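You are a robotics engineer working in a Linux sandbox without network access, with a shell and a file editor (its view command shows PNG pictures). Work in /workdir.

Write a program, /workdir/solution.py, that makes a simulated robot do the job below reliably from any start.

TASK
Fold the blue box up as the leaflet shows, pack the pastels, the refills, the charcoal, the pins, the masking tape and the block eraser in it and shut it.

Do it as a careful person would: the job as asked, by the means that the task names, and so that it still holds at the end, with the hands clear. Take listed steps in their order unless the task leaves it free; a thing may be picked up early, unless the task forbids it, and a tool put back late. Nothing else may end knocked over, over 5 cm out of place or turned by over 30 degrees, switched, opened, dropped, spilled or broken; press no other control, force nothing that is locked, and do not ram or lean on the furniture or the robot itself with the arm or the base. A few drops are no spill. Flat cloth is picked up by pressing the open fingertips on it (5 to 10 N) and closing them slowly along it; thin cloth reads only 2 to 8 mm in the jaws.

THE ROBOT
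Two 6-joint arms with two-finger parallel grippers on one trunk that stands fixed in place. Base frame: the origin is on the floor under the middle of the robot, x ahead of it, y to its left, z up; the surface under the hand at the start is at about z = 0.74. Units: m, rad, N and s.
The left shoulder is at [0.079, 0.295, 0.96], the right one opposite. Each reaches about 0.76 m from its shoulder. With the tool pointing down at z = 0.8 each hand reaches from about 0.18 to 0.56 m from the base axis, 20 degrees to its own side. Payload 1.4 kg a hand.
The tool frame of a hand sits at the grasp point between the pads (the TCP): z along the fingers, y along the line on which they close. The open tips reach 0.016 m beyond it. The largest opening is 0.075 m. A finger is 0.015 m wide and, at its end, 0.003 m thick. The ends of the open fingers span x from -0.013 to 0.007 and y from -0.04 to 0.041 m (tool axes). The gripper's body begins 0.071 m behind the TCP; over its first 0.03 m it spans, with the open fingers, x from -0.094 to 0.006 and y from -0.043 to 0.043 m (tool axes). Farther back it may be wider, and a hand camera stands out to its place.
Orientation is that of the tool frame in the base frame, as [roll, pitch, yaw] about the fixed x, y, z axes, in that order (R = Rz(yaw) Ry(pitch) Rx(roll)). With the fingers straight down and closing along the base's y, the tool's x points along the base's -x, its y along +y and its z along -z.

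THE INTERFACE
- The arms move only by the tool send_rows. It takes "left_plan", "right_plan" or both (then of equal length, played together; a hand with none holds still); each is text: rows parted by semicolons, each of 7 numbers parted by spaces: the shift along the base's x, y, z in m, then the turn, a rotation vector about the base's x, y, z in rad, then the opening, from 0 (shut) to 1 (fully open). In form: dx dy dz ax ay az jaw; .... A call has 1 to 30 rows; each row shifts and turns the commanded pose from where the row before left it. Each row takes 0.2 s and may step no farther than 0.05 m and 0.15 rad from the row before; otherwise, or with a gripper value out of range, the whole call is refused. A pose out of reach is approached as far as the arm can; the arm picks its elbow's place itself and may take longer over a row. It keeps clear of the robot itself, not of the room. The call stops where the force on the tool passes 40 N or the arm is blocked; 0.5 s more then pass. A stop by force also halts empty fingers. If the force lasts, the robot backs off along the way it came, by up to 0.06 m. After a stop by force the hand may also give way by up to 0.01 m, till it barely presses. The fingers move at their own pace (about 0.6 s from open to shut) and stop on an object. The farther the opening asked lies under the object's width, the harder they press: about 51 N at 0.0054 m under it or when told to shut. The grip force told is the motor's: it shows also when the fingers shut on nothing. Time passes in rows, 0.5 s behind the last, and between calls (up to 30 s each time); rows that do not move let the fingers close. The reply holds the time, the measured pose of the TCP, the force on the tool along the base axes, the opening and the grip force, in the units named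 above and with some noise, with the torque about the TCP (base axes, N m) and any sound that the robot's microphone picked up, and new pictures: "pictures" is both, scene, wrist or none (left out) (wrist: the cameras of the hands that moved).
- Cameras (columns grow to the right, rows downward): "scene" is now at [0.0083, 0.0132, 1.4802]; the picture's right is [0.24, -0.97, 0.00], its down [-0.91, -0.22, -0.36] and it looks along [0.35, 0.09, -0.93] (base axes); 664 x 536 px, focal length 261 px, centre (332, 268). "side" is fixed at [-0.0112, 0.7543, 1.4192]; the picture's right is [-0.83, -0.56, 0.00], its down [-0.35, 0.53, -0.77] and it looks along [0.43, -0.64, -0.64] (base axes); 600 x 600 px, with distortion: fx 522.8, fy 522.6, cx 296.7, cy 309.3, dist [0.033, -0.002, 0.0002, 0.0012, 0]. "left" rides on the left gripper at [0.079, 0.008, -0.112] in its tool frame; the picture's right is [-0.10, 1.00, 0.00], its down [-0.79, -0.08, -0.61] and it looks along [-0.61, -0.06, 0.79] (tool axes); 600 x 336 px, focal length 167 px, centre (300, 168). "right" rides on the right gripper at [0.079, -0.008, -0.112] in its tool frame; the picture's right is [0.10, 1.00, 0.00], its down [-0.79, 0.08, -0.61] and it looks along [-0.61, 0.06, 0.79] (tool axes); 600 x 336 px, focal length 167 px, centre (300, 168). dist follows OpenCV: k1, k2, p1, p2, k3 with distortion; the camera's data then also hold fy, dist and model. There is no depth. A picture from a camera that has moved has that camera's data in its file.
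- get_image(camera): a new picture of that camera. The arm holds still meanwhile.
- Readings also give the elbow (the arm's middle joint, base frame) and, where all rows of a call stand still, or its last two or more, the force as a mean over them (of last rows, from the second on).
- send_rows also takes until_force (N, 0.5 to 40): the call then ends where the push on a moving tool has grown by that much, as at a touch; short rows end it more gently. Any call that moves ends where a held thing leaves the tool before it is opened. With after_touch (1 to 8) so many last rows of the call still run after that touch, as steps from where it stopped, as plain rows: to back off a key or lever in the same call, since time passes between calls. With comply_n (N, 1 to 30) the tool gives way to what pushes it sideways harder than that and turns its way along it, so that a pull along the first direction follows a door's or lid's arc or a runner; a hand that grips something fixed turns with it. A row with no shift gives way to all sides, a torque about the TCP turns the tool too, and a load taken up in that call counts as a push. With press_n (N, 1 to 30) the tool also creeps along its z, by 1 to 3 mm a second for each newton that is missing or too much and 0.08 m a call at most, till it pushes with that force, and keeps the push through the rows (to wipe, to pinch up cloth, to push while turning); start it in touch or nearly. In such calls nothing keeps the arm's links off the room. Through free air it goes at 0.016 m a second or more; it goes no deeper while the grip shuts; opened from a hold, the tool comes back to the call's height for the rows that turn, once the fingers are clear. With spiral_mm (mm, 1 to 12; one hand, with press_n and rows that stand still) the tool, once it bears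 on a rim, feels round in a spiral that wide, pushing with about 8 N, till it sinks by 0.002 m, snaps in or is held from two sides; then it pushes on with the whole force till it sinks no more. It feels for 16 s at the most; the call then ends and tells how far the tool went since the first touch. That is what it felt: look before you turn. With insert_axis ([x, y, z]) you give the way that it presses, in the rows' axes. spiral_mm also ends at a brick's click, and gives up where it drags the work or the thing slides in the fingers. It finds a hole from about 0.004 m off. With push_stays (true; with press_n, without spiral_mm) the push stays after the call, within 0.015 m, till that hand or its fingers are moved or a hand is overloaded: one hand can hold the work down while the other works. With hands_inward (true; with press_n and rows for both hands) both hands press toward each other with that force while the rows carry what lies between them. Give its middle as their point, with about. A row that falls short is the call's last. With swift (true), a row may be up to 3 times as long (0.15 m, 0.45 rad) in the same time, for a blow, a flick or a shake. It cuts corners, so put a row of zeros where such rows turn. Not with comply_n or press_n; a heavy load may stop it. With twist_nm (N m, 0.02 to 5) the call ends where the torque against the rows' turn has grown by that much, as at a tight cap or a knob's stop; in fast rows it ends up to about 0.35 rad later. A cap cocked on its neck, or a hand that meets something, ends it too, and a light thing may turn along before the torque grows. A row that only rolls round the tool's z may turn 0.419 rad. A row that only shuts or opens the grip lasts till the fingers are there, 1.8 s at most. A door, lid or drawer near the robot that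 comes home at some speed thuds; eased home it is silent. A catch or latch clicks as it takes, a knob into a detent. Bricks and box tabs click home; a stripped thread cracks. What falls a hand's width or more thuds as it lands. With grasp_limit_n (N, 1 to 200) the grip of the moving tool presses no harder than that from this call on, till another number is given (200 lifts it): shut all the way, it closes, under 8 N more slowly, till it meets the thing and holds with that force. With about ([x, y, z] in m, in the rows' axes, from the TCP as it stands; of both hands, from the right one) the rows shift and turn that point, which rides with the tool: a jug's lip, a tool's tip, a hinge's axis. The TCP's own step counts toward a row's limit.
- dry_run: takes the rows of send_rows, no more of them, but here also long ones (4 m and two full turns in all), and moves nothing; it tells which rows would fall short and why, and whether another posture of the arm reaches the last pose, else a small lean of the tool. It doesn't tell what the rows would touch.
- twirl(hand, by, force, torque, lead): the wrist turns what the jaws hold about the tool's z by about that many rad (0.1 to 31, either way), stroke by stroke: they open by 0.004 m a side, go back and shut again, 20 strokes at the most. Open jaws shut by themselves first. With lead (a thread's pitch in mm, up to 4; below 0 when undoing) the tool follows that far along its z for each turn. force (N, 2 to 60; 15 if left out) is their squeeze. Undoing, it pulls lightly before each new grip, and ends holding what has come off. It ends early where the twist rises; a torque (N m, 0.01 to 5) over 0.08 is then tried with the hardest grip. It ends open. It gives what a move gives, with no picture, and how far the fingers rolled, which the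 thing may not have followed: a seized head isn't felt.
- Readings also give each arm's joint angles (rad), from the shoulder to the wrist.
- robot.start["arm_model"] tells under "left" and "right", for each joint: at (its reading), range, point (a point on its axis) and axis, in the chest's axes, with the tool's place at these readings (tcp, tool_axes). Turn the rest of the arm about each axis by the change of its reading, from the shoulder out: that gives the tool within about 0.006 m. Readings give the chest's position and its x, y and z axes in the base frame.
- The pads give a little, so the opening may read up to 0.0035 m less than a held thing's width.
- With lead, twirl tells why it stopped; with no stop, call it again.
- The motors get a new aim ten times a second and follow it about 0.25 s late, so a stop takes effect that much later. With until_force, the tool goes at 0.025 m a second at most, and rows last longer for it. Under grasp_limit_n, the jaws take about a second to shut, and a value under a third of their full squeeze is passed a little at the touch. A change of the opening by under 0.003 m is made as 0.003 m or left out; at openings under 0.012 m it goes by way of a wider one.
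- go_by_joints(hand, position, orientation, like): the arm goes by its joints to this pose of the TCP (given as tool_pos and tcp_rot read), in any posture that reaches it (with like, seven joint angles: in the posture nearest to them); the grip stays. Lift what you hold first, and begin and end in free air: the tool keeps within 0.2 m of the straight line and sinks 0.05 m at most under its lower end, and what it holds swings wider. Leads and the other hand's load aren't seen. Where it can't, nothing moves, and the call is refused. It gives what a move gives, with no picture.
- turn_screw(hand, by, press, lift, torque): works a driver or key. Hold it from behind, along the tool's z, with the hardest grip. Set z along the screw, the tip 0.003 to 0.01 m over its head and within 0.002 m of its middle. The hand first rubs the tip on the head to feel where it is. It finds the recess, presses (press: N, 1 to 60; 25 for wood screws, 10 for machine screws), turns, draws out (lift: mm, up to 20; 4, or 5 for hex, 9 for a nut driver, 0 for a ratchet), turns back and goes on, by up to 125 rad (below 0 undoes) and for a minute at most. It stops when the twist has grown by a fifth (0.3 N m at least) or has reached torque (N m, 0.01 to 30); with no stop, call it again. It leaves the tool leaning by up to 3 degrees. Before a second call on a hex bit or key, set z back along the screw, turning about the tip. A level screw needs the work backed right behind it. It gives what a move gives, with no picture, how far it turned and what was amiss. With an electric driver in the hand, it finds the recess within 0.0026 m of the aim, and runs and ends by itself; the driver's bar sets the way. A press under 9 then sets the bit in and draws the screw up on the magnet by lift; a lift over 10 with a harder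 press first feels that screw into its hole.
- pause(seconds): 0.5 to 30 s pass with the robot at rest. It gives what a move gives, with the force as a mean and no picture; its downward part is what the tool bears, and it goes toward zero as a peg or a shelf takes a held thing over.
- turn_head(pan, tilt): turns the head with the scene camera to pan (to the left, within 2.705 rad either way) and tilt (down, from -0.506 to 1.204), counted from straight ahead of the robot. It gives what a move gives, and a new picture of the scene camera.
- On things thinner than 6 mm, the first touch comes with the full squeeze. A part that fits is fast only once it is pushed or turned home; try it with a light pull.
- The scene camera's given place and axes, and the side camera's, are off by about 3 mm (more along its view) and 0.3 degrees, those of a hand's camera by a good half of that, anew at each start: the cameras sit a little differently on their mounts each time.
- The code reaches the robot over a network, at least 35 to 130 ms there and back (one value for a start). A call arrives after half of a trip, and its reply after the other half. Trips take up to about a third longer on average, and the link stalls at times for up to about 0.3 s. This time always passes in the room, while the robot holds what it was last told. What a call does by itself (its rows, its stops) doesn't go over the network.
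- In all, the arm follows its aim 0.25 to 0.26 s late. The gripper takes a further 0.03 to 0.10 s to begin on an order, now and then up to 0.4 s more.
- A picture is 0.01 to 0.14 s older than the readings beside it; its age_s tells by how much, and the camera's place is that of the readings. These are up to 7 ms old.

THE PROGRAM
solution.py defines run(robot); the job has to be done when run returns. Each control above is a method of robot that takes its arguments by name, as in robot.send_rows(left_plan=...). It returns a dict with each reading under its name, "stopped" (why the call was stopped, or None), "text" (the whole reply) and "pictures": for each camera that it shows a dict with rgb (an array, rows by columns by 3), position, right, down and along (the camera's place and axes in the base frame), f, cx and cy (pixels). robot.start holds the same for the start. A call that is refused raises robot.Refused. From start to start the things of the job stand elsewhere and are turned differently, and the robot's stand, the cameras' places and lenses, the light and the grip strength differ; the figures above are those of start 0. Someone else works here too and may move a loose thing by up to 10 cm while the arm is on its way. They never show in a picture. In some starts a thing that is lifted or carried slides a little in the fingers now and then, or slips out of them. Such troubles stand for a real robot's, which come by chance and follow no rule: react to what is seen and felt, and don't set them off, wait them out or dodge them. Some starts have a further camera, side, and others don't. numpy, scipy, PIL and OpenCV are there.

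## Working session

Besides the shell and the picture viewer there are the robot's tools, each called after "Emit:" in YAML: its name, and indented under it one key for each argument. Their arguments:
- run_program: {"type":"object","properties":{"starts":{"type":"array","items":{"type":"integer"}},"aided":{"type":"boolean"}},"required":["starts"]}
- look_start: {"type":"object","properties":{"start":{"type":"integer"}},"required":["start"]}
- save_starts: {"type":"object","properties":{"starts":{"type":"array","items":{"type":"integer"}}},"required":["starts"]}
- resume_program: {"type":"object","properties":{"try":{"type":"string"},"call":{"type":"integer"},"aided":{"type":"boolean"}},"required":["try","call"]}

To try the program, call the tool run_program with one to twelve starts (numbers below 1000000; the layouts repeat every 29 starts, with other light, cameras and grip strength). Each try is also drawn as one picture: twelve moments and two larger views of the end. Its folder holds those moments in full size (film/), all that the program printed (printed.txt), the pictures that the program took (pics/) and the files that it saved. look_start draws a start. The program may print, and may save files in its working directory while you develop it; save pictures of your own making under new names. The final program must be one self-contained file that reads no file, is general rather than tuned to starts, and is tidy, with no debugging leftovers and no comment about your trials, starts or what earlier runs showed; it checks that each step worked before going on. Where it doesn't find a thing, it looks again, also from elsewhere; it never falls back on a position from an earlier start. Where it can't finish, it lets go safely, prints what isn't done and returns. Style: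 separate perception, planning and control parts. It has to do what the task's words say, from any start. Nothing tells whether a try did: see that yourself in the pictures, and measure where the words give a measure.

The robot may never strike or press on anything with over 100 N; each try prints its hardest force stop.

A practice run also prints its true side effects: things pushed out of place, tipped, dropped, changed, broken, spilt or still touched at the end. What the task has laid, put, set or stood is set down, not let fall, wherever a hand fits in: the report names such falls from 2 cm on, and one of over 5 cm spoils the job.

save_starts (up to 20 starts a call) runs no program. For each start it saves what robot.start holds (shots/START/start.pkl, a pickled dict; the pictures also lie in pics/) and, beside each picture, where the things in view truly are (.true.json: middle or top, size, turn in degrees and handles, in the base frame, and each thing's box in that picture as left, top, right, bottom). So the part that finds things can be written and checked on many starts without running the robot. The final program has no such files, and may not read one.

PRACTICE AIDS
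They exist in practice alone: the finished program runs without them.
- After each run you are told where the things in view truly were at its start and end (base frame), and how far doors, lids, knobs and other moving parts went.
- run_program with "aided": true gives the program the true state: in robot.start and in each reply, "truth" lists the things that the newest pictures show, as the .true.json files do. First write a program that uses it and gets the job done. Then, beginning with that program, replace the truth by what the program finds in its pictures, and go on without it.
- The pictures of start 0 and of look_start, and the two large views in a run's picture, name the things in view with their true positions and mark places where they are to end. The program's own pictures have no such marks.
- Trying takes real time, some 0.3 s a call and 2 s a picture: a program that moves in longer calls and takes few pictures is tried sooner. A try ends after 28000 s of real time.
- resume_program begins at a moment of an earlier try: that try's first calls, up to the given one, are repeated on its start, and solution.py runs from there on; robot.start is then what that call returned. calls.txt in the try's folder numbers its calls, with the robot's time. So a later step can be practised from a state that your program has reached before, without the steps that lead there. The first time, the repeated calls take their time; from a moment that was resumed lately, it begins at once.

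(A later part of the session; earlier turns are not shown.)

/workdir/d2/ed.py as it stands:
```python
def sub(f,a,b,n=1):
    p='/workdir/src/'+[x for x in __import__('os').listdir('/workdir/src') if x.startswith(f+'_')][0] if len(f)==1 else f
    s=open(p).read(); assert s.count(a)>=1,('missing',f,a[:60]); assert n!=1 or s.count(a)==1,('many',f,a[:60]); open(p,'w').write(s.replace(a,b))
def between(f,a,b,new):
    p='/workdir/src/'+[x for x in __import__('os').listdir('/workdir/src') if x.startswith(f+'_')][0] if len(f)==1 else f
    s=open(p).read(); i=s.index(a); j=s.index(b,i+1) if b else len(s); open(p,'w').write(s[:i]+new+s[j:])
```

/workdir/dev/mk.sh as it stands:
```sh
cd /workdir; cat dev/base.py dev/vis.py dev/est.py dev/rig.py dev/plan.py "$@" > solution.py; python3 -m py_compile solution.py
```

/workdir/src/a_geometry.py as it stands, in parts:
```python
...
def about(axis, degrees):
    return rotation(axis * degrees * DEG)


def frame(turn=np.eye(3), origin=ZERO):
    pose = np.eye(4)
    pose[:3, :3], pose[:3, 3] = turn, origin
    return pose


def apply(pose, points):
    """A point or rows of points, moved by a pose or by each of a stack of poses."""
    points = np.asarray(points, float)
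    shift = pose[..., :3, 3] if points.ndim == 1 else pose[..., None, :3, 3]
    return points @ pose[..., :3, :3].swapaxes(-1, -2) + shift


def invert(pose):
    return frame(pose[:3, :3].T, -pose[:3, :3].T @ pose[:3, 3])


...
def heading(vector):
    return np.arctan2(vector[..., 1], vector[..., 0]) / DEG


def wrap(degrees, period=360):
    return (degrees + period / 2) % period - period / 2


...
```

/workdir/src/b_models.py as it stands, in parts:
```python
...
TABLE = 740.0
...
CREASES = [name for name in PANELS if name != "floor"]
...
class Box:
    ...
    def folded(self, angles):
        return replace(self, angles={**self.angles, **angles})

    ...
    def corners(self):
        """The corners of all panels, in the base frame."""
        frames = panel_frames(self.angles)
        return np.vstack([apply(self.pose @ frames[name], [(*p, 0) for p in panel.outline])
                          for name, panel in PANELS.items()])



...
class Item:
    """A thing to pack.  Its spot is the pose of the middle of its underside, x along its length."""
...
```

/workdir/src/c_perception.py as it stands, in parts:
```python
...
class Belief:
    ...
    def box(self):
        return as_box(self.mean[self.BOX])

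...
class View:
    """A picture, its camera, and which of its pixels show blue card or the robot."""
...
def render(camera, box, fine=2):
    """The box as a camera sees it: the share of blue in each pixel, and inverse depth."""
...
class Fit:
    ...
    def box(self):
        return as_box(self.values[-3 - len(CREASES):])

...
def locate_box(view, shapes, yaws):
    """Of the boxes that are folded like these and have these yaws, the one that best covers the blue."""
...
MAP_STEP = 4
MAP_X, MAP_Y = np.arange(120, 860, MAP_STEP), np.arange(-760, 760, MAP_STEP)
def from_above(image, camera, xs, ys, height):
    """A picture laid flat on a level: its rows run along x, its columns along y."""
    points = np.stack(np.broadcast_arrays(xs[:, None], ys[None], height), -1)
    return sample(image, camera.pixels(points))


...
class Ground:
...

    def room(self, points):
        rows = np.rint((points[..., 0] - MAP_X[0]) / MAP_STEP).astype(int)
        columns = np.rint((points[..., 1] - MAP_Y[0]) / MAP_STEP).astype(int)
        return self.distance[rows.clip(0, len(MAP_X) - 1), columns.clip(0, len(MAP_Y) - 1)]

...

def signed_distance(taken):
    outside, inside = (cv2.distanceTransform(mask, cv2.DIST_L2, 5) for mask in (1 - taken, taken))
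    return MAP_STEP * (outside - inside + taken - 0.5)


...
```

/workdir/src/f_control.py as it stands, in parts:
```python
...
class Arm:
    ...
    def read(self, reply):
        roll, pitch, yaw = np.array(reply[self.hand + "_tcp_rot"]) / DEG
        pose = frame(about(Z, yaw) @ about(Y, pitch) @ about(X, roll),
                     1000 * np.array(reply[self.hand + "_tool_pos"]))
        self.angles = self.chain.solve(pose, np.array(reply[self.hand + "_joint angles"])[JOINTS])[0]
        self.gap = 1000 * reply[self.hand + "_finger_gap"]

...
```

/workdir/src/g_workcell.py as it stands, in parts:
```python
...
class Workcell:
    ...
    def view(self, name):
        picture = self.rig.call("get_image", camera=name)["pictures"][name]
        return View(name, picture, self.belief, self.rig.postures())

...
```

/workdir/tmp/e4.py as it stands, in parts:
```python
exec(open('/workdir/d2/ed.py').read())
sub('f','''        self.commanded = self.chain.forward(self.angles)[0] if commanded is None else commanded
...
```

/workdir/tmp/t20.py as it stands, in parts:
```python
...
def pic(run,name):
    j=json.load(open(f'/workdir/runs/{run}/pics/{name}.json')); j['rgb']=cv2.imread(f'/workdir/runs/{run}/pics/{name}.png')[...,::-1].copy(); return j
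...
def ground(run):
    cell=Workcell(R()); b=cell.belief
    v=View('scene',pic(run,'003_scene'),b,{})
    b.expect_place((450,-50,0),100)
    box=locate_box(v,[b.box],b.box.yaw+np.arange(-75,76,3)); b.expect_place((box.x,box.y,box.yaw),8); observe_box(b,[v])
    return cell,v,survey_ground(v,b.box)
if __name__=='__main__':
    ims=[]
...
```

```bash
cd /workdir && cat d2/ed.py; sed -n 584,622p src/e_planning.py; sed -n 536,582p src/e_planning.py; grep -n "^def blend" -A8 src/a_geometry.py; grep -n "^def heading\|^def wrap\|^def lattice\|^def difference" -A4 src/a_geometry.py; grep -n "TIP_CORNER =\|^TIP =\|^CARD\|^TABLE" src/*.py; cat d2/hooks.py | cut -c1-220
```

```text
def sub(f,a,b,n=1):
    p='/workdir/src/'+[x for x in __import__('os').listdir('/workdir/src') if x.startswith(f+'_')][0] if len(f)==1 else f
    s=open(p).read(); assert s.count(a)>=1,('missing',f,a[:60]); assert n!=1 or s.count(a)==1,('many',f,a[:60]); open(p,'w').write(s.replace(a,b))
def between(f,a,b,new):
    p='/workdir/src/'+[x for x in __import__('os').listdir('/workdir/src') if x.startswith(f+'_')][0] if len(f)==1 else f
    s=open(p).read(); i=s.index(a); j=s.index(b,i+1) if b else len(s); open(p,'w').write(s[:i]+new+s[j:])
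def lid_ways(kind, angles, tilts):
    return [kind("left", abs(tilt - tilts[0]) / 2, angles["back"], angles["lid"], angles["flap"], tilt)
            for tilt in tilts]


def pinches(name, angles):
    """A rolled hand comes low, so it had better lean away from the panels that stand."""
    stride, found = PANELS[name].width / 4 if name in SIDES else 15, slabs([angles])
    ways = [Pinch(hand, 2 * abs(k) + 44 - roll, name, max(angles[name], 0), k * stride, sense, roll)
            for hand in HANDS for k in (0, -1, 1) for sense in (1, -1) for roll in (44, 37)]
    gaps = [off_card(apply(way.rolling(way.INSET, way.span)[-1].pose, PALM), found) for way in ways]
    return [replace(way, cost=way.cost + max(24 - gap, 0)) for way, gap in zip(ways, gaps)]


def sweeps(name, angle, peak):
    stride = PANELS[name].width / 4 if name in SIDES else 15
    return [Sweep(hand, abs(k) + tilt / 10, name, angle, k * stride, sense, tilt, peak)
            for hand in HANDS for k in (0, -1, 1) for sense in (1, -1) for tilt in (0, 12, 25)]


def ear_turns(name, angles, peak):
    angle, wall = angles[name], angles[PANELS[name].parent]
    return [EarTurn(hand, lead / 8, name, angle, wall, max(angle, 0) + lead, peak)
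            for hand in HANDS for lead in range(0, 49, 8) if not lead or angle + lead < peak]


def cracks(angles):
    return [Crack(hand, tilt / 2, angles, tilt) for hand in HANDS for tilt in (0, 10)]


def tucks():
    return [Tuck(hand, abs(tilt - 10) / 4, tilt) for hand in HANDS for tilt in (10, 0, 20)]


def presses(v):
    """Fingertips that lie across the narrow wall are the least likely to miss it."""
    return [Press(hand, cost, v, yaw, tilt) for hand in HANDS
            for cost, yaw, tilt in ((0, 90, 0), (1, -90, 0), (7, 0, 0), (12, 0, 10))]


@dataclass
class Grasp(Way):
    """Takes an item from above.  Spare: by how much the fingers open wider than it."""
    item: Item
    spot: np.ndarray
    turn: float
    tilt: float
    roll: float
    spare: float
    MIDDLE = (-1.5, 0, 12)
    TILTS = (-20, -10, 0, 10, 20, 28, 35, 42, 48)   # leaning farther, the hand camera would meet the table

    @property
    def width(self):
        return self.item.size[0 if self.turn % 180 else 1]

    def pose(self, spare):
        """A rolled hand goes lower, so that its upper finger gets hold as well."""
        gap = min(self.width + spare, OPEN)
        waypoint = hand_at(ZERO, self.turn, self.tilt, self.roll, gap, at=self.MIDDLE)
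        tips = apply(waypoint.pose, np.r_[finger_points(gap, 1, [0]), finger_points(gap, -1, [0])])
        lift = np.clip(8 - self.width * abs(sin(self.roll)), 0, 4.5) - tips[:, 2].min()
        return waypoint._replace(pose=self.spot @ waypoint.shifted(z=lift).pose)

    def above(self):
        return self.pose(OPEN).shifted(z=HOVER - 12)

    def keys(self):
        return [self.above(), self.pose(self.spare)]


@dataclass
class Stow(Way):
    """Sets a grasped item down in its slot; one that hangs askew pivots flat between the pads."""
    grasp: Grasp
    turn: float
    tilt: float
    PIVOT = 14      # how far up the fingers it pivots

    def pose(self, height=0, spare=7):
        lying = replace(self.grasp, spot=self.grasp.item.home, turn=self.turn, tilt=self.tilt, roll=0)
        return lying.pose(spare).shifted(*self.PIVOT * sin(self.grasp.tilt - self.tilt) * direction(self.turn), height)

    def keys(self):
        return [self.pose(HOVER), self.pose()]

73:def blend(first, second, share):
74-    return twisted(share * difference(second, first), first[:3, 3]) @ first
75-
76-
77-def twisted(twist, pivot):
78-    """The motion that shifts by twist[:3] and turns by twist[3:] about a pivot."""
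79-    turn = rotation(twist[3:])
80-    return frame(turn, pivot + twist[:3] - turn @ pivot)
81-
67:def difference(goal, pose):
68-    """The shift and the rotation vector that lead from a pose to a goal."""
69-    turn = goal[..., :3, :3] @ pose[..., :3, :3].swapaxes(-1, -2)
70-    return np.concatenate([goal[..., :3, 3] - pose[..., :3, 3], rotation_vector(turn)], -1)
71-
--
87:def heading(vector):
88-    return np.arctan2(vector[..., 1], vector[..., 0]) / DEG
89-
90-
91:def wrap(degrees, period=360):
92-    return (degrees + period / 2) % period - period / 2
93-
94-
95-def sin(degrees):
--
108:def lattice(*axes):
109-    return np.array(list(itertools.product(*axes)), float)
110-
111-
src/b_models.py:9:TABLE = 740.0
src/b_models.py:12:TIP = np.array([-1.5, 0.0, 16.5])       # between the fingertips, in the tool frame
src/b_models.py:13:TIP_CORNER = np.array([6.0, 0.0, 16.5])  # what touches first when the fingers lean forward
src/b_models.py:112:CARD = 2.8


# ---- development hooks
import pickle as _pk, time as _tm, traceback as _tb
_TN={'near':'left side','far':'right side','front':'front wall','top':'wall top','inner':'inner wall','back':'back wall','lid':'lid','flap':'lid flap'}
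for _n,_m in(('near','left'),('far','right')): _TN.update({_n+' front ear':_m+' front ear',_n+' back ear':_m+' back ear',_n+' wing':_m+' lid wing'})
_S=dict(n=0,t=0,truth={},log=[],seen={},line=[],cell=None)
def _ab(n): return ''.join(w[0] for w in n.split()) if ' ' in n else n[:3]
def _say(*a):
    with open('trace.txt','a') as f: print('#%d'%_S['n'],*a,file=f)
_call=Rig.call
def call(s,control,**a):
    r=_call(s,control,**a); _S['n']+=1; _S['t']=r.get('time_s',_S['t']); _S['F']={h:r[h+'_ft_force'] for h in HANDS} if 'left_ft_force' in r else _S.get('F')
    if 'left_grip_force' in r: _S['G']={h:r[h+'_grip_force'] for h in HANDS}
    if r.get('truth'): _S['truth']={t['name']:t for t in r['truth']}
    if control=='send_rows' and _S.get('F') and max(np.linalg.norm(f) for f in _S['F'].values())>33: _say('FORCE',_where(),_S['F'])
    if r.get('heard'): _say('HEARD',r['heard'])
    if r.get('stopped'): _say('STOP',_where(),r['stopped'][:100])
    if any('out of reach' in k for k in r): _say('SHORT',_where(),[(k,r[k]) for k in r if 'out of reach' in k],len(str(a.get('left_plan') or a.get('right_plan')).split(';')),'rows; apart %.0f'%apart(*(arm_balls(s.belief.
    return r
Rig.call=call
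def _where():
    fr=[f for f in _tb.extract_stack() if f.name in _SK]; return '%s:%d'%(fr[-1].name,fr[-1].lineno) if fr else ''
_SK='drag slide pinch_up sweep_over turn_ear crack_strip tuck_strip press_home hold_front_wall lift_lid push_lid_up close_lid prepare measure get_ready let_go unhold fetch stow pack find_items come_over set_down look_ins
def _tru(n): return _S['truth'].get('blue box '+_TN[n],{}).get('now')
def _cmp(cell,names):
    b=cell.box; t=_S['truth'].get('blue box'); o='box %.0f,%.0f,%.0f'%(b.x,b.y,b.yaw)
    if t: o+=' (err %.1f,%.1f,%.1f%s)'%(b.x-t['centre'][0]*1e3,b.y-t['centre'][1]*1e3,wrap(b.yaw-t['yaw'],180),' tilt %d'%t['tilt'] if t.get('tilt') else '')
    for n in CREASES:
        x=_tru(n)
        if n in names or x is not None and abs(x-b.angles[n])>5: o+=' %s%s=%.0f'%('' if n in names else '!',_ab(n),b.angles[n])+('' if x is None else '/%.0f'%x)
    return o
_view=Workcell.view
def view(s,name):
    pic=s.rig.call('get_image',camera=name)['pictures'][name]; v=View(name,pic,s.belief,s.rig.postures()); v.rec=dict(name=name,pic=pic,post=s.rig.postures(),n=_S['n'],truth=_S['truth'],tag=_where(),mean=s.belief.mean.co
Workcell.view=view
_obs=Workcell.observe
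def observe(s,views,**o):
    pre=(s.belief.mean.copy(),s.belief.cover.astype(np.float64)); fit=_obs(s,views,**o); R=o.get('ranges') or {}
    views[-1].rec.update(pre=pre,opts=o,count=len(views),fit=fit.values,post_mean=s.belief.mean.copy())
    _say('  see',_where(),'+'.join(v.name[0] for v in views),'%d/%d'%(fit.found.sum(),len(fit.found)),_cmp(s,R),' '.join('s%.2f'%fit.support(n) for n in R)); return fit
Workcell.observe=observe
_arr=Planner.arrange
def arrange(s,ways,*a,**k):
    p=_arr(s,ways,*a,**k); w=p.way
    _say(type(ways[0]).__name__,getattr(ways[0],'name',''),'room %.0f'%p.room,w and ' '.join('%s=%s'%(k,v if k=='hand' else round(float(v))) for k,v in vars(w).items() if k in('hand','offset','sense','tilt','first','roll
Planner.arrange=arrange
def _dump(o):
    if type(o).__name__ in('Workcell','Rig','Arm','Chain','Belief','Ground','Camera','Box'): return('@',type(o).__name__,_dump({k:({} if k=='first_sight' else v) for k,v in o.__dict__.items() if k!='robot'}))
    if type(o).__name__=='Waypoint': return('@w',tuple(o))
    if isinstance(o,dict): return{('@i'+k.name if isinstance(k,Item) else k):_dump(v) for k,v in o.items()}
    if type(o) in(list,tuple): return type(o)(_dump(v) for v in o)
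    return o
def _load(o):
    if isinstance(o,tuple) and o and isinstance(o[0],str) and o[0]=='@w': return Waypoint(*o[1])
    if isinstance(o,tuple) and o and isinstance(o[0],str) and o[0]=='@': x=object.__new__(globals()[o[1]]); x.__dict__.update(_load(o[2])); return x
    if isinstance(o,dict): return{({'@i'+i.name:i for i in ITEMS}.get(k,k)):_load(v) for k,v in o.items()}
    if type(o) in(list,tuple): return type(o)(_load(v) for v in o)
    return o
_STATES={}
def _mark(cell): _STATES[_S['n']]=_pk.dumps((_S['step'],_dump(cell)))
_att=attempt
def attempt(cell,ranges,skill,*a):
    _mark(cell); n0=_S['n']
    def wrapped(cell,*a):
        try: skill(cell,*a)
        except Trouble as e: _say('TROUBLE',type(e).__name__,str(e)[:80]); _S['line'].append('[%s %s]'%(type(e).__name__,str(e)[:60])); raise
    r=_att(cell,ranges,wrapped,*a)
    _say('=> @%d'%n0,skill.__name__,a,_cmp(cell,ranges))
    _S['line'].append(skill.__name__[:2]+':'+','.join('%.0f'%cell.box.angles[n]+('' if _tru(n) is None or abs(_tru(n)-cell.box.angles[n])<3 else '/%.0f'%_tru(n)) for n in ranges))
    if AID: cell.belief.expect_angles({n:_tru(n) for n in CREASES if _tru(n) is not None and abs(_tru(n)-cell.box.angles[n])>4},1.5)
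    return r
_go=Rig.move
def move(s,paths,**o):
    n=len(list(paths.values())[0])
    if FINE and n>FINE and _where().split(':')[0] in WATCH:
        for k in range(0,n,FINE): move(s,{h:p[k:k+FINE] for h,p in paths.items()},**{**o,'dwell':o.get('dwell',0)*(k+FINE>=n)})
        return
    try: _go(s,paths,**o)
    finally:
        w=_where(); cell=_S['cell']; F=_S['F']
        if w.split(':')[0] in WATCH:
            for cam in CAMS:
                cam={'w':list(paths)[0],'o':OTHER[list(paths)[0]]}.get(cam,cam); _S['log'].append(dict(name=cam,pic=s.call('get_image',camera=cam)['pictures'][cam],n=_S['n'],truth=_S['truth'],tag=w,watch=1))
            t=_S['truth']; b=t.get('blue box'); to=invert(cell.box.pose); out=''
            for h in paths:
                a=s.arms[h]; out+=' |%s '%h[0]+' '.join('%.0f,%.0f,%.1f'%tuple(apply(to@s.tool(h),[-1.5,k*a.gap/2,16.5])) for k in((1,-1) if a.gap>2 else (0,)))+' g%.1f G%.0f'%(a.gap,_S['G'][h])+' F%.0f,%.0f,%.0f'%tuple(
            if b: out+=' |box %.0f,%.0f,%.0f y%.0f t%.0f'%(*np.array(b['centre'])*1e3,b['yaw'],b.get('tilt',0))
            ch={n:_tru(n) for n in CREASES if _tru(n) is not None and abs(_tru(n)-_S['seen'].get(n,0))>0.9}; _S['seen'].update(ch)
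            for i in ITEMS:
                x=t.get(i.name); x=x and '%.0f,%.0f,%.0f y%.0f t%.0f'%(*np.array(x['centre'])*1e3,x['yaw'],x.get('tilt',0))
                if x and x!=_S['seen'].setdefault(i.name,x): _S['seen'][i.name]=x; out+=' %s %s'%(i.name[:3],x)
            _say('    ',w,out,' '.join('%s=%.0f'%(_ab(n),x) for n,x in ch.items()))
Rig.move=move
_ls=Arm.learn_sag
def learn_sag(s,t):
    _S.setdefault('sag',[]).append((s.hand,_S['n'],_where(),s.angles.copy(),s.commanded.copy(),s.expected.copy(),s.aimed.copy(),s.sag.copy(),s.wanted.copy(),s.wrench.copy())); _ls(s,t)
Arm.learn_sag=learn_sag
_lag=Sweep.lag
def lag(s,t,a):
    r=_lag(s,t,a)
    if r>4 or a==s.peak and _S.get('lagn')!=_S['n']: _say('  lag',s.name,'%.0f: %.1f'%(a,r)); _S['lagn']=_S['n']
    return r
Sweep.lag=lag
FINE=0; AID=False; WATCH=(); CAMS=('w',); RESUME=None; UNTIL=99; SKIP=()
def run(robot):
    global RESUME
    t0=_tm.process_time(); first=0
    if isinstance(RESUME,list):
        def _d(r):
            c=_load(_pk.loads(_pk.load(open('/workdir/runs/%s/states.pkl'%r[0],'rb'))[r[1]])[1])
            return sum(abs(c.rig.arms[h].angles-np.array(robot.start[h+'_joint angles'])[JOINTS]).sum() for h in HANDS)
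        RESUME=min(RESUME,key=_d)
    try:
        if RESUME:
            first,d=_pk.loads(_pk.load(open('/workdir/runs/%s/states.pkl'%RESUME[0],'rb'))[RESUME[1]]); cell=_S['cell']=_load(d); cell.rig.robot=robot; _S['n']=RESUME[1]
            for h in HANDS:
                a=cell.rig.arms[h]; a.chain=cell.belief.chains[h]; a.__dict__.setdefault('adrift',False)
                if a.commanded.shape==(6,): a.commanded=a.chain.forward(a.commanded)[0]
            cell.rig.belief=cell.belief; cell.__dict__.setdefault('loose',{}); cell.__dict__.setdefault('setbacks',0); cell.__dict__.setdefault('packed',{}); cell.__dict__.setdefault('first_sight',{})
            if len(RESUME)>2: first=RESUME[2]
        else: cell=_S['cell']=Workcell(robot); cell.get_ready()
        for k,st in enumerate(STEPS):
            if k<first or k>UNTIL or k in SKIP: continue
            _S['step']=k; _say('STEP',k,st[0]); _S['line'].append('| %d@%d'%(k,_S['n'])); _mark(cell)
            if not carry_out(cell,*st[1:]): _S['line'].append('FAILED'); break
        else: _S['step']=min(UNTIL,k)+1; _mark(cell); _S['line'].append('| END@%d'%_S['n'])
        cell.park(*HANDS)
    except (Trouble,Unfinished) as e: _S['line'].append('STOPPED %r'%e); cell.let_go()
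    except Exception: print(_tb.format_exc()[-900:])
    finally:
        print(' '.join(_S['line']),'t=%.0f cpu=%.0f'%(_S['t'],_tm.process_time()-t0)); _pk.dump(_STATES,open('states.pkl','wb')); _pk.dump(_S['log'],open('log.pkl','wb')); _pk.dump(_S.get('sag'),open('sag.pkl','wb'))
_abt=Belief.absorb_touch
def absorb_touch(s,hand,angles,at,height):
    a=apply(s.tool_pose(hand,angles),at)[2]-height; _abt(s,hand,angles,at,height); _say('  touch',_where(),hand[0],'%.1f -> %.1f'%(a,apply(s.tool_pose(hand,angles),at)[2]-height),'mount',s.mean[s.PARTS[hand]][-6:-3].roun
Belief.absorb_touch=absorb_touch

AID_ITEMS=False
def _spot(name):
    t=_S['truth'].get(name)
    return None if not t else frame(about(Z,t['yaw']),np.array(t['centre'])*1e3-t['size'][2]*500*Z)
_li=locate_item
def locate_item(view,item,*a,**k):
    got=_li(view,item,*a,**k); true=_spot(item.name); cell=_S['cell']; t=_S['truth'].get(item.name) or {}
    view.rec.setdefault('items',[]).append((item.name,[x for x in a if isinstance(x,np.ndarray)],got)); view.rec['box']=cell.belief.mean[Belief.BOX].copy()
    if view.name!='scene' or item not in cell.loose or got is None or length(got[:2,3]-cell.loose[item][:2,3])>8:
        r=invert(cell.box.pose)@got if got is not None else None
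        _say('  item',view.name[0],item.name,'none' if got is None else '%.0f,%.0f,%.0f y%.0f'%(*got[:3,3],heading(got[:2,0]))+(' in %.0f,%.0f y%.0f'%(*r[:2,3],wrap(heading(r[:2,0]),180)) if is_inside(r) else ''),'' if t
    return true if AID_ITEMS else got
_stow=stow
def stow(cell,item,sure):
    _mark(cell); n0=_S['n']
    try: _stow(cell,item,sure)
    except Trouble as e: _say('TROUBLE',type(e).__name__,str(e)[:80]); _S['line'].append('[%s %s]'%(type(e).__name__,str(e)[:60])); raise
    s=cell.packed.get(item); o='out' if s is None else '%+.0f%+.0f y%.0f'%(*(s[:2,3]-item.slot),offset(item,s,item.home)[1])
    _say('=> @%d'%n0,'stow',item.name,o); _S['line'].append(item.name[:3]+':'+o)
_sink=Workcell.sink
def sink(s,hand,w):
    _sink(s,hand,w); _say('  sink',_where(),'tip %.0f,%.0f,%.1f'%tuple(apply(s.tool(hand),TIP)),'F %.0f G %.0f g %.1f'%(_S['F'][hand][2],_S['G'][hand],s.rig.arms[hand].gap),'top=%s inn=%s lid=%s'%(_tru('top'),_tru('inner
Workcell.sink=sink
```

```bash
cd /workdir && grep -n "^ITEMS" -B3 -A22 src/b_models.py | cut -c1-140 | tail -14; python3 - <<'E'
exec(open('/workdir/d2/ed.py').read())
between('c','@dataclass\nclass Ground:','    def room(self, points):','''@dataclass
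class Ground:
    """Where the box may lie."""
    edge: float             # x of the table's near edge
    limit: float            # x up to which the blank lay, so that nothing stands in the way
    taken: np.ndarray       # on the map: where other things lay at first
    homes: list             # where the pads under the items lay then
    pads: list              # and where they were last seen

    @cached_property
    def distance(self):
        """On the map: how far it is to the next other thing."""
        taken = np.max([self.taken] + [off_pad(pad, MAP_X, MAP_Y) < 0 for pad in self.pads], axis=0)
        outside, inside = (cv2.distanceTransform(mask, cv2.DIST_L2, 5) for mask in (1 - taken, taken))
        return MAP_STEP * (outside - inside + taken - 0.5)

''')
between('c','def signed_distance(taken):',None,'''def off_pad(pad, xs, ys):
    """How far the points of a grid lie outside a pad."""
    points = apply(invert(pad), np.stack(np.broadcast_arrays(xs[:, None], ys[None], TABLE), -1))
    return (abs(points) - PAD / 2)[..., :2].max(-1)


def table_map(view, box):
    """On the map: the colours, where the table is bare, and where something other than the box lies."""
    colour = from_above(view.colour, view.camera, MAP_X, MAP_Y, TABLE + 2)
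    card = from_above(render(view.camera, box, 1)[0], view.camera, MAP_X, MAP_Y, TABLE + 2) > 0.2
    card = cv2.dilate(card.astype(np.uint8), np.ones((5, 5), np.uint8))
    bare = (colour.min(2) > 0.55) & (np.ptp(colour, axis=2) < 0.2 * colour.max(2))
    return colour, bare, cv2.morphologyEx((~bare & (card == 0)).astype(np.uint8), cv2.MORPH_OPEN, np.ones((3, 3)))


def locate_pad(bare, taken, middle, reach, yaws):
    """Within reach of a place, the pad that best covers what is taken, with bare table around it."""
    span = MAP_STEP * np.arange(-42, 43)
    seen = np.pad(taken - bare.astype(np.float32), len(span) // 2)
    near = np.outer(abs(MAP_X - middle[0]) < reach, abs(MAP_Y - middle[1]) < reach)
    found = []
    for yaw in yaws:
        off = off_pad(frame(about(Z, yaw)), span, span).astype(np.float32)
        pattern = np.clip(-off / 3, -1, 1) * (off < 20)
        score = near * cv2.matchTemplate(seen, pattern / abs(pattern).sum(), cv2.TM_CCORR)
        row, column = np.unravel_index(score.argmax(), score.shape)
        found.append((score.max(), frame(about(Z, yaw), (MAP_X[row], MAP_Y[column], TABLE))))
    score, pad = max(found, key=lambda entry: entry[0])
    return pad if score > 0.55 else None


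def survey_ground(view, box):
    colour, bare, taken = table_map(view, box)
    ahead = abs(MAP_Y - box.y) < 300
    bright = cv2.erode((bare & (colour.min(2) > 0.72)).astype(np.uint8), np.ones((3, 3)))
    edge = np.percentile(MAP_X[bright[:, ahead].argmax(0)], 30) - MAP_STEP
    pads = [locate_pad(bare, taken, apply(box.pose, (0, v, 0)), 200, range(0, 180, 2)) for v in (400, -300)]
    pads = [pad for pad in pads if pad is not None]
    taken[MAP_X < edge + 12] = 0
    return Ground(edge, box.corners()[:, 0].max(), taken, pads, pads)


def follow_pads(view, box, ground):
    """The ground with the pads where they show now."""
    _, bare, taken = table_map(view, box)
    seen = [locate_pad(bare, taken, pad[:2, 3], 130, heading(pad[:2, 0]) + np.arange(-40, 41, 2))
            for pad in ground.pads]
    return replace(ground, pads=[last if pad is None else pad for last, pad in zip(ground.pads, seen)])
''')
E
tail -5 src/c_perception.py; head -12 src/d_items.py; tail -22 src/b_models.py
```

```text
270-
271-
272-# The slots leave room for the fingers, and along the walls for the lid's wings and flap.
273:ITEMS = [
274-    Item("pastels", (72, 40, 17), (-47, 23), (0.93, 0.48, 0.1), "print"),
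275-    Item("refills", (70, 20, 16), (42, -13), (0.24, 0.56, 0.56), "print"),
276-    Item("charcoal", (68, 28, 16), (-42, -27), (0.14, 0.14, 0.14), "print"),
277-    Item("pins", (40, 40, 17), (62, 28), (0.75, 0.15, 0.13), "label"),
278-    Item("masking tape", (41, 41, 18), (15, 43), (0.95, 0.8, 0.18), "core"),
279-    Item("block eraser", (52, 22, 16), (42, -39), (1.0, 0.62, 0.77), "sleeve")]
    """The ground with the pads where they show now."""
    _, bare, taken = table_map(view, box)
    seen = [locate_pad(bare, taken, pad[:2, 3], 130, heading(pad[:2, 0]) + np.arange(-40, 41, 2))
            for pad in ground.pads]
    return replace(ground, pads=[last if pad is None else pad for last, pad in zip(ground.pads, seen)])

# ---- the items -----------------------------------------------------------------------

ITEM_REACH = 54                                     # from the middle of a template to its border
VIVID = (2 * np.eye(3) - 1 / 3).astype(np.float32)  # makes hue count more than brightness
LEAST_LIKENESS = {"print": 0.3, "brand": 0.3, "core": 0.2, "label": 0.55, "sleeve": 0.55, "plain": 0.5}


def tones(colour, unshade):
    """Colours as they are compared.  Unshaded, they look alike in the light and in a hand's shadow."""
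    return (colour * 0.6 / (colour.mean(2, keepdims=True) + 0.1) if unshade else colour) @ VIVID


    def paint(self, x, y):
        """The light that its top gives off, which is the square of what a picture reads."""
        off, across = self.outside(x, y), y / self.size[1]
        if self.pattern == "print":     # a thin border and two lines of text
            text = 0.38 * (abs(across - 0.135) < 3.9 / self.size[1]) + 0.19 * (abs(across + 0.26) < 0.08)
            ink = 0.7 * ramp(abs(off + self.size[1] / 12), 1, 0) + text * (abs(x) < 0.375 * self.size[0])
        else:
            ink = {"brand": 0.35 * (abs(across) < 0.22) * (abs(x) < 0.35 * self.size[0]), "label": off < -3.7,
                   "core": off < -8.5, "sleeve": abs(x + 6.5) < 15, "plain": 0 * off}[self.pattern]
        plain = np.square(self.colour)
        return plain + ink[..., None] * ((0.02 if self.pattern == "core" else 1) - plain)


# The slots leave room for the fingers, and along the walls for the lid's wings and flap.
ITEMS = [
    Item("pastels", (72, 40, 17), (-47, 23), (0.93, 0.48, 0.1), "print"),
    Item("refills", (70, 20, 16), (42, -13), (0.24, 0.56, 0.56), "print"),
    Item("charcoal", (68, 28, 16), (-42, -27), (0.14, 0.14, 0.14), "print"),
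    Item("pins", (40, 40, 17), (62, 28), (0.75, 0.15, 0.13), "label"),
    Item("masking tape", (41, 41, 18), (15, 43), (0.95, 0.8, 0.18), "core"),
    Item("block eraser", (52, 22, 16), (42, -39), (1.0, 0.62, 0.77), "sleeve")]
```

```bash
cd /workdir && cat d2/mk.sh; tail -c 50 src_bak_135/c_perception.py | od -c | tail -3; python3 - <<'E'
exec(open('/workdir/d2/ed.py').read())
sub('b','''    Item("block eraser", (52, 22, 16), (42, -39), (1.0, 0.62, 0.77), "sleeve")]
''','''    Item("block eraser", (52, 22, 16), (42, -39), (1.0, 0.62, 0.77), "sleeve")]
PAD = np.array([260, 116, 5])       # the size of the two on which they lie at first
''')
E
bash d2/mk.sh final; cat > tmp/t21.py <<'E'
exec(open('/workdir/tmp/t20.py').read().split("if __name__")[0])
import os,time
from multiprocessing import Pool
def one(run):
    try:
        cell,v,g=ground(run)
    except Exception as e: return run+' '+repr(e)
    names=sorted([os.path.basename(f)[:-4] for f in glob.glob(f'/workdir/runs/{run}/pics/*_scene.png')],key=lambda n:int(n.split('_')[0]))
    o=run+' '+' | '.join('%.0f,%.0f,%.0f'%(*p[:2,3],heading(p[:2,0])) for p in g.pads)
    return o
runs=sorted(os.path.basename(d) for d in glob.glob('/workdir/runs/13[3456]_*') if os.path.exists(d+'/pics/003_scene.json'))
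with Pool(6) as p:
    for o in p.map(one,runs): print(o)
E
time python3 tmp/t21.py
```

```text
# mk.sh ["python settings"] : development build;  mk.sh final : the program itself
cd /workdir; python3 - "$1" <<'P'
import glob,sys
s='\n\n\n'.join(open(f).read().strip('\n') for f in sorted(glob.glob('src/[a-z]_*.py')))+'\n'
if sys.argv[1]!='final': s+=open('d2/hooks.py').read()+sys.argv[1]+'\n'
open('solution.py','w').write(s); compile(s,'solution.py','exec')
P
0000040   _   d   i   s   t   a   n   c   e   (   t   a   k   e   n   )
0000060   )  \n
0000062
134_start213 444,404,22 | 492,-308,178
134_start214 424,264,174 | 396,-388,6
134_start215 476,356,4 | 432,-344,102
134_start216 376,268,0 | 348,-372,178
134_start217 568,412,0 | 468,-260,174
134_start218 380,380,178 | 596,-300,10
134_start219 516,392,2 | 504,-364,168
134_start220 496,340,172 | 344,-392,44
134_start221 456,388,2 | 484,-288,8
134_start222 552,420,178 | 520,-248,16
134_start223 364,396,10 | 348,-296,162
134_start224 412,404,156 | 508,-288,178
135_start160 388,380,176 | 604,-300,10
135_start170 588,228,166 | 392,-484,166
135_start232 452,416,8 | 452,-276,0
135_start233 396,292,178
135_start234 400,208,2 | 480,-492,92
135_start235 484,296,166 | 460,-372,4
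135_start236 408,224,174 | 544,-468,2
135_start237 512,316,178 | 444,-448,118
135_start238 416,408,170 | 404,-320,154
135_start239 488,316,162 | 392,-412,2
135_start240 520,336,18 | 420,-368,176
135_start241 528,444,0 | 516,-256,4
136_start242 440,392,22 | 496,-312,178
136_start243 420,264,174 | 396,-380,6
136_start244 476,360,4 | 436,-344,102
136_start245 388,272,0 | 352,-372,178
136_start246 568,412,0 | 464,-252,174
136_start247 388,380,178 | 600,-300,10
136_start248 520,384,2 | 512,-364,168
136_start249 492,344,172 | 340,-388,44
136_start250 460,400,2 | 488,-284,8
136_start251 548,412,178 | 516,-256,16
136_start252 364,392,10 | 340,-292,162
136_start253 420,400,156 | 512,-292,178
real	0m21.670s
user	0m40.720s
sys	0m0.344s
```

```bash
cd /workdir && python3 tmp/t20.py 135_start233 135_start234; cat > tmp/t22.py <<'E'
import sys,pickle
exec(open('/workdir/tmp/t20.py').read().split("if __name__")[0])
import os
from multiprocessing import Pool
def one(run):
    cell,v,g=ground(run); b=cell.belief
    names=sorted([os.path.basename(f)[:-4] for f in glob.glob(f'/workdir/runs/{run}/pics/*_scene.png')],key=lambda n:int(n.split('_')[0]))
    names=[n for n in names if int(n.split('_')[0])>400][::4]
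    o=run
    ang=dict(near=88,far=88,front=89,top=88,inner=90,flap=70); 
    for n in CREASES:
        if 'ear' in n.split()[-1] and n!='near' or 'wing' in n: ang[n]=88
    shape=b.box.folded(ang)
    for n in names[:4]:
        v=View('scene',pic(run,n),b,{})
        box=locate_box(v,[shape],np.arange(-30,31,5))
        if box is None: o+=' nobox'; continue
        g2=follow_pads(v,box,g)
        o+=' || '+' '.join('lost' if p is q else '%+.0f,%+.0f,%+.0f'%(*(p-q)[:2,3],wrap(heading(p[:2,0])-heading(q[:2,0]),180)) for p,q in zip(g2.pads,g.pads))
    return o
runs=sorted(os.path.basename(d) for d in glob.glob('/workdir/runs/13[3456]_*') if os.path.exists(d+'/pics/003_scene.json'))
with Pool(6) as p:
    for o in p.map(one,runs): print(o)
E
time python3 tmp/t22.py
```

```text
462.2610457753676 -63.29895462103944 41.54001776753008 248.0 646.5213135012233
438.7732239513097 -147.5292447749094 36.46067281887713 244.0 621.3868742703872
134_start213 || -4,-4,+0 +0,+0,+0 || -4,-4,+0 +0,+0,+0 || -4,-4,+0 +0,+0,+0 || -4,-4,+0 +0,+0,+0
134_start214 || +0,+4,+2 +0,+8,+0 || +0,+4,+2 +0,+8,+0 || +0,+4,+2 +0,+8,+0 || +0,+4,+2 +0,+8,+0
134_start215 || +4,+4,-2 +0,+4,+0 || +4,+4,-2 +0,+4,+0 || +4,+4,-2 +0,+4,+0 || +4,+4,-2 +0,+4,+0
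134_start216 || +8,+12,-2 +4,-8,+0 || +8,+12,-2 +4,-8,+0 || +8,+12,-2 +4,-8,+0 || +8,+12,-2 +4,-8,+0
134_start217 || +0,+4,-2 +0,+0,+0 || +4,+4,-2 +0,+0,+0 || +4,+4,-2 +0,+0,+0
134_start218 || +0,-4,-2 -4,-4,+0 || +0,-4,-2 -4,-4,+0 || +0,-4,-2 -4,-4,+0 || +0,-4,-2 +0,-4,+0
134_start219 || +0,-4,+0 +0,+0,+0 || +0,-4,+0 +0,+0,+0 || +0,-4,+0 +0,+0,+0 || +0,-4,+0 +0,+0,+0
134_start220 || +8,+4,+0 +4,+0,+0 || +8,+4,+0 +4,+0,+0 || +8,+4,+0 +4,+0,+0 || +8,+4,+0 +4,+0,+0
134_start221 || +4,+4,+0 +4,+0,+0 || +4,+4,+0 +4,+0,+0 || +4,+4,+0 +4,+0,+0
134_start222 || -4,+0,+0 +4,-8,+2 || +0,+0,+0 +4,-8,+2 || +0,+0,+0 +4,-8,+2 || +0,+0,+0 +4,-8,+2
134_start223 || -4,-4,+0 +0,-4,+0 || -4,-4,+0 +0,-4,+0 || -4,-4,+0 +0,-4,+0 || -4,-4,+0 +0,-4,+0
134_start224 || +4,-4,+0 +0,-4,+0 || +4,-4,+0 +0,-4,+0 || +4,-4,+0 +0,-4,+0 || +4,-4,+0 +0,-4,+0
135_start160 || -4,+0,+0 +0,+0,+0 || +0,+0,+0 +0,+0,+0 || +0,+0,+0 +0,+0,+0 || -4,+0,+0 +0,+0,+0
135_start170 || +4,+0,+0 +4,-4,+0 || +4,+0,+0 +4,-4,+0 || +4,+0,+0 +4,-4,+0
135_start232 || +4,+8,+0 +4,+0,+0 || +4,+8,+0 +4,+0,+0 || +4,+8,+0 +4,+0,+0 || +4,+8,+0 +4,+0,+0
135_start233 || +36,+8,+0 || +36,+8,+0 || +36,+8,+0
135_start234 || +32,+0,+0 +0,+0,+0 || +32,+0,+0 +0,+0,+0 || +32,+0,+0 +0,+4,+0 || +32,+0,+0 +0,+4,+0
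135_start235 || +0,+0,+0 +4,-4,+0 || +0,+0,+0 +4,-4,+0 || +0,+0,+0 +4,-4,+0 || +0,+0,+0 +4,-4,+0
135_start236 || +4,+12,-2 +4,-4,+0 || +4,+12,-2 +4,-4,+0 || +4,+12,-2 +4,-4,+0 || +4,+12,-2 +4,-4,+0
135_start237 || -4,+0,+0 -4,+4,+0 || -4,+0,+0 -4,+4,+0 || -4,+0,+0 -4,+4,+0
135_start238 || +4,+0,+0 +4,-4,+0 || +4,+0,+0 +4,-4,+0 || +4,+0,+0 +4,-4,+0
135_start239 || +4,+4,+0 +4,+0,+0 || +4,+4,+0 +4,+0,+0 || +4,+4,+0 +4,+0,+0
135_start240 || +0,+4,+0 +0,+0,+2 || +0,+4,+0 +0,+0,+2 || +0,+4,+0 +0,+0,+2
135_start241 || +0,+0,+0 +0,+0,+2 || +0,+0,+0 +0,+0,+2 || +0,+0,+0 +0,+0,+2 || +0,+0,+0 +0,+0,+2
136_start242 || +0,+12,-2 -60,+56,+0 || +0,+12,-2 -60,+56,+0 || +0,+12,-2 -60,+56,+0
136_start243 || +0,+4,+0 +0,+0,+0 || +0,+4,+0 +0,+0,+0 || +0,+4,+0 +0,+0,+0
136_start244 || +16,+12,-4 +0,+4,+0 || +16,+12,-4 +0,+4,+0 || +16,+12,-4 +0,+4,+0
136_start245 || -4,+16,-4 +0,-4,+0 || -4,+16,-4 +0,-4,+0 || -4,+16,-4 +0,-4,+0 || -4,+16,-4 +0,-4,+0
136_start246 || +76,-12,+18 +4,-8,+0 || +76,-12,+18 +4,-8,+0 || +76,-12,+18 +4,-8,+0 || +76,-12,+18 +4,-8,+0
136_start247 || +0,+0,+0 +4,-4,+0 || +0,+0,+0 +4,-4,+0 || +0,+0,+0 +4,-4,+0
136_start248 || +0,+0,+0 +4,-4,+0 || +0,+0,+0 +4,-4,+0 || +0,+0,+0 +4,-4,+0 || +0,+0,+0 +4,+0,+0
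136_start249 || +0,+4,+0 -4,-4,+0 || +0,+4,+0 -4,-4,+0 || +0,+4,+0 -4,-4,+0 || +0,+4,+0 -4,-4,+0
136_start250 || -4,-4,+0 +0,+0,+0 || -4,-4,+0 +0,+0,+0 || -4,-4,+0 +0,+0,+0 || -4,-4,+0 +0,+0,+0
136_start251 || +0,+4,-2 +4,-4,+2 || +0,+4,-2 +4,-4,+2 || +0,+4,-2 +4,-4,+2
136_start252 || +4,+0,+0 +4,-4,+0 || +4,+0,+0 +4,-8,+0 || +4,+0,+0 +4,-8,+0
136_start253 || -4,+0,+0 -4,+0,+0 || -4,+0,+0 -4,+0,+0 || -4,+0,+0 -4,+0,+0
real	0m45.512s
user	1m28.860s
sys	0m0.309s
```

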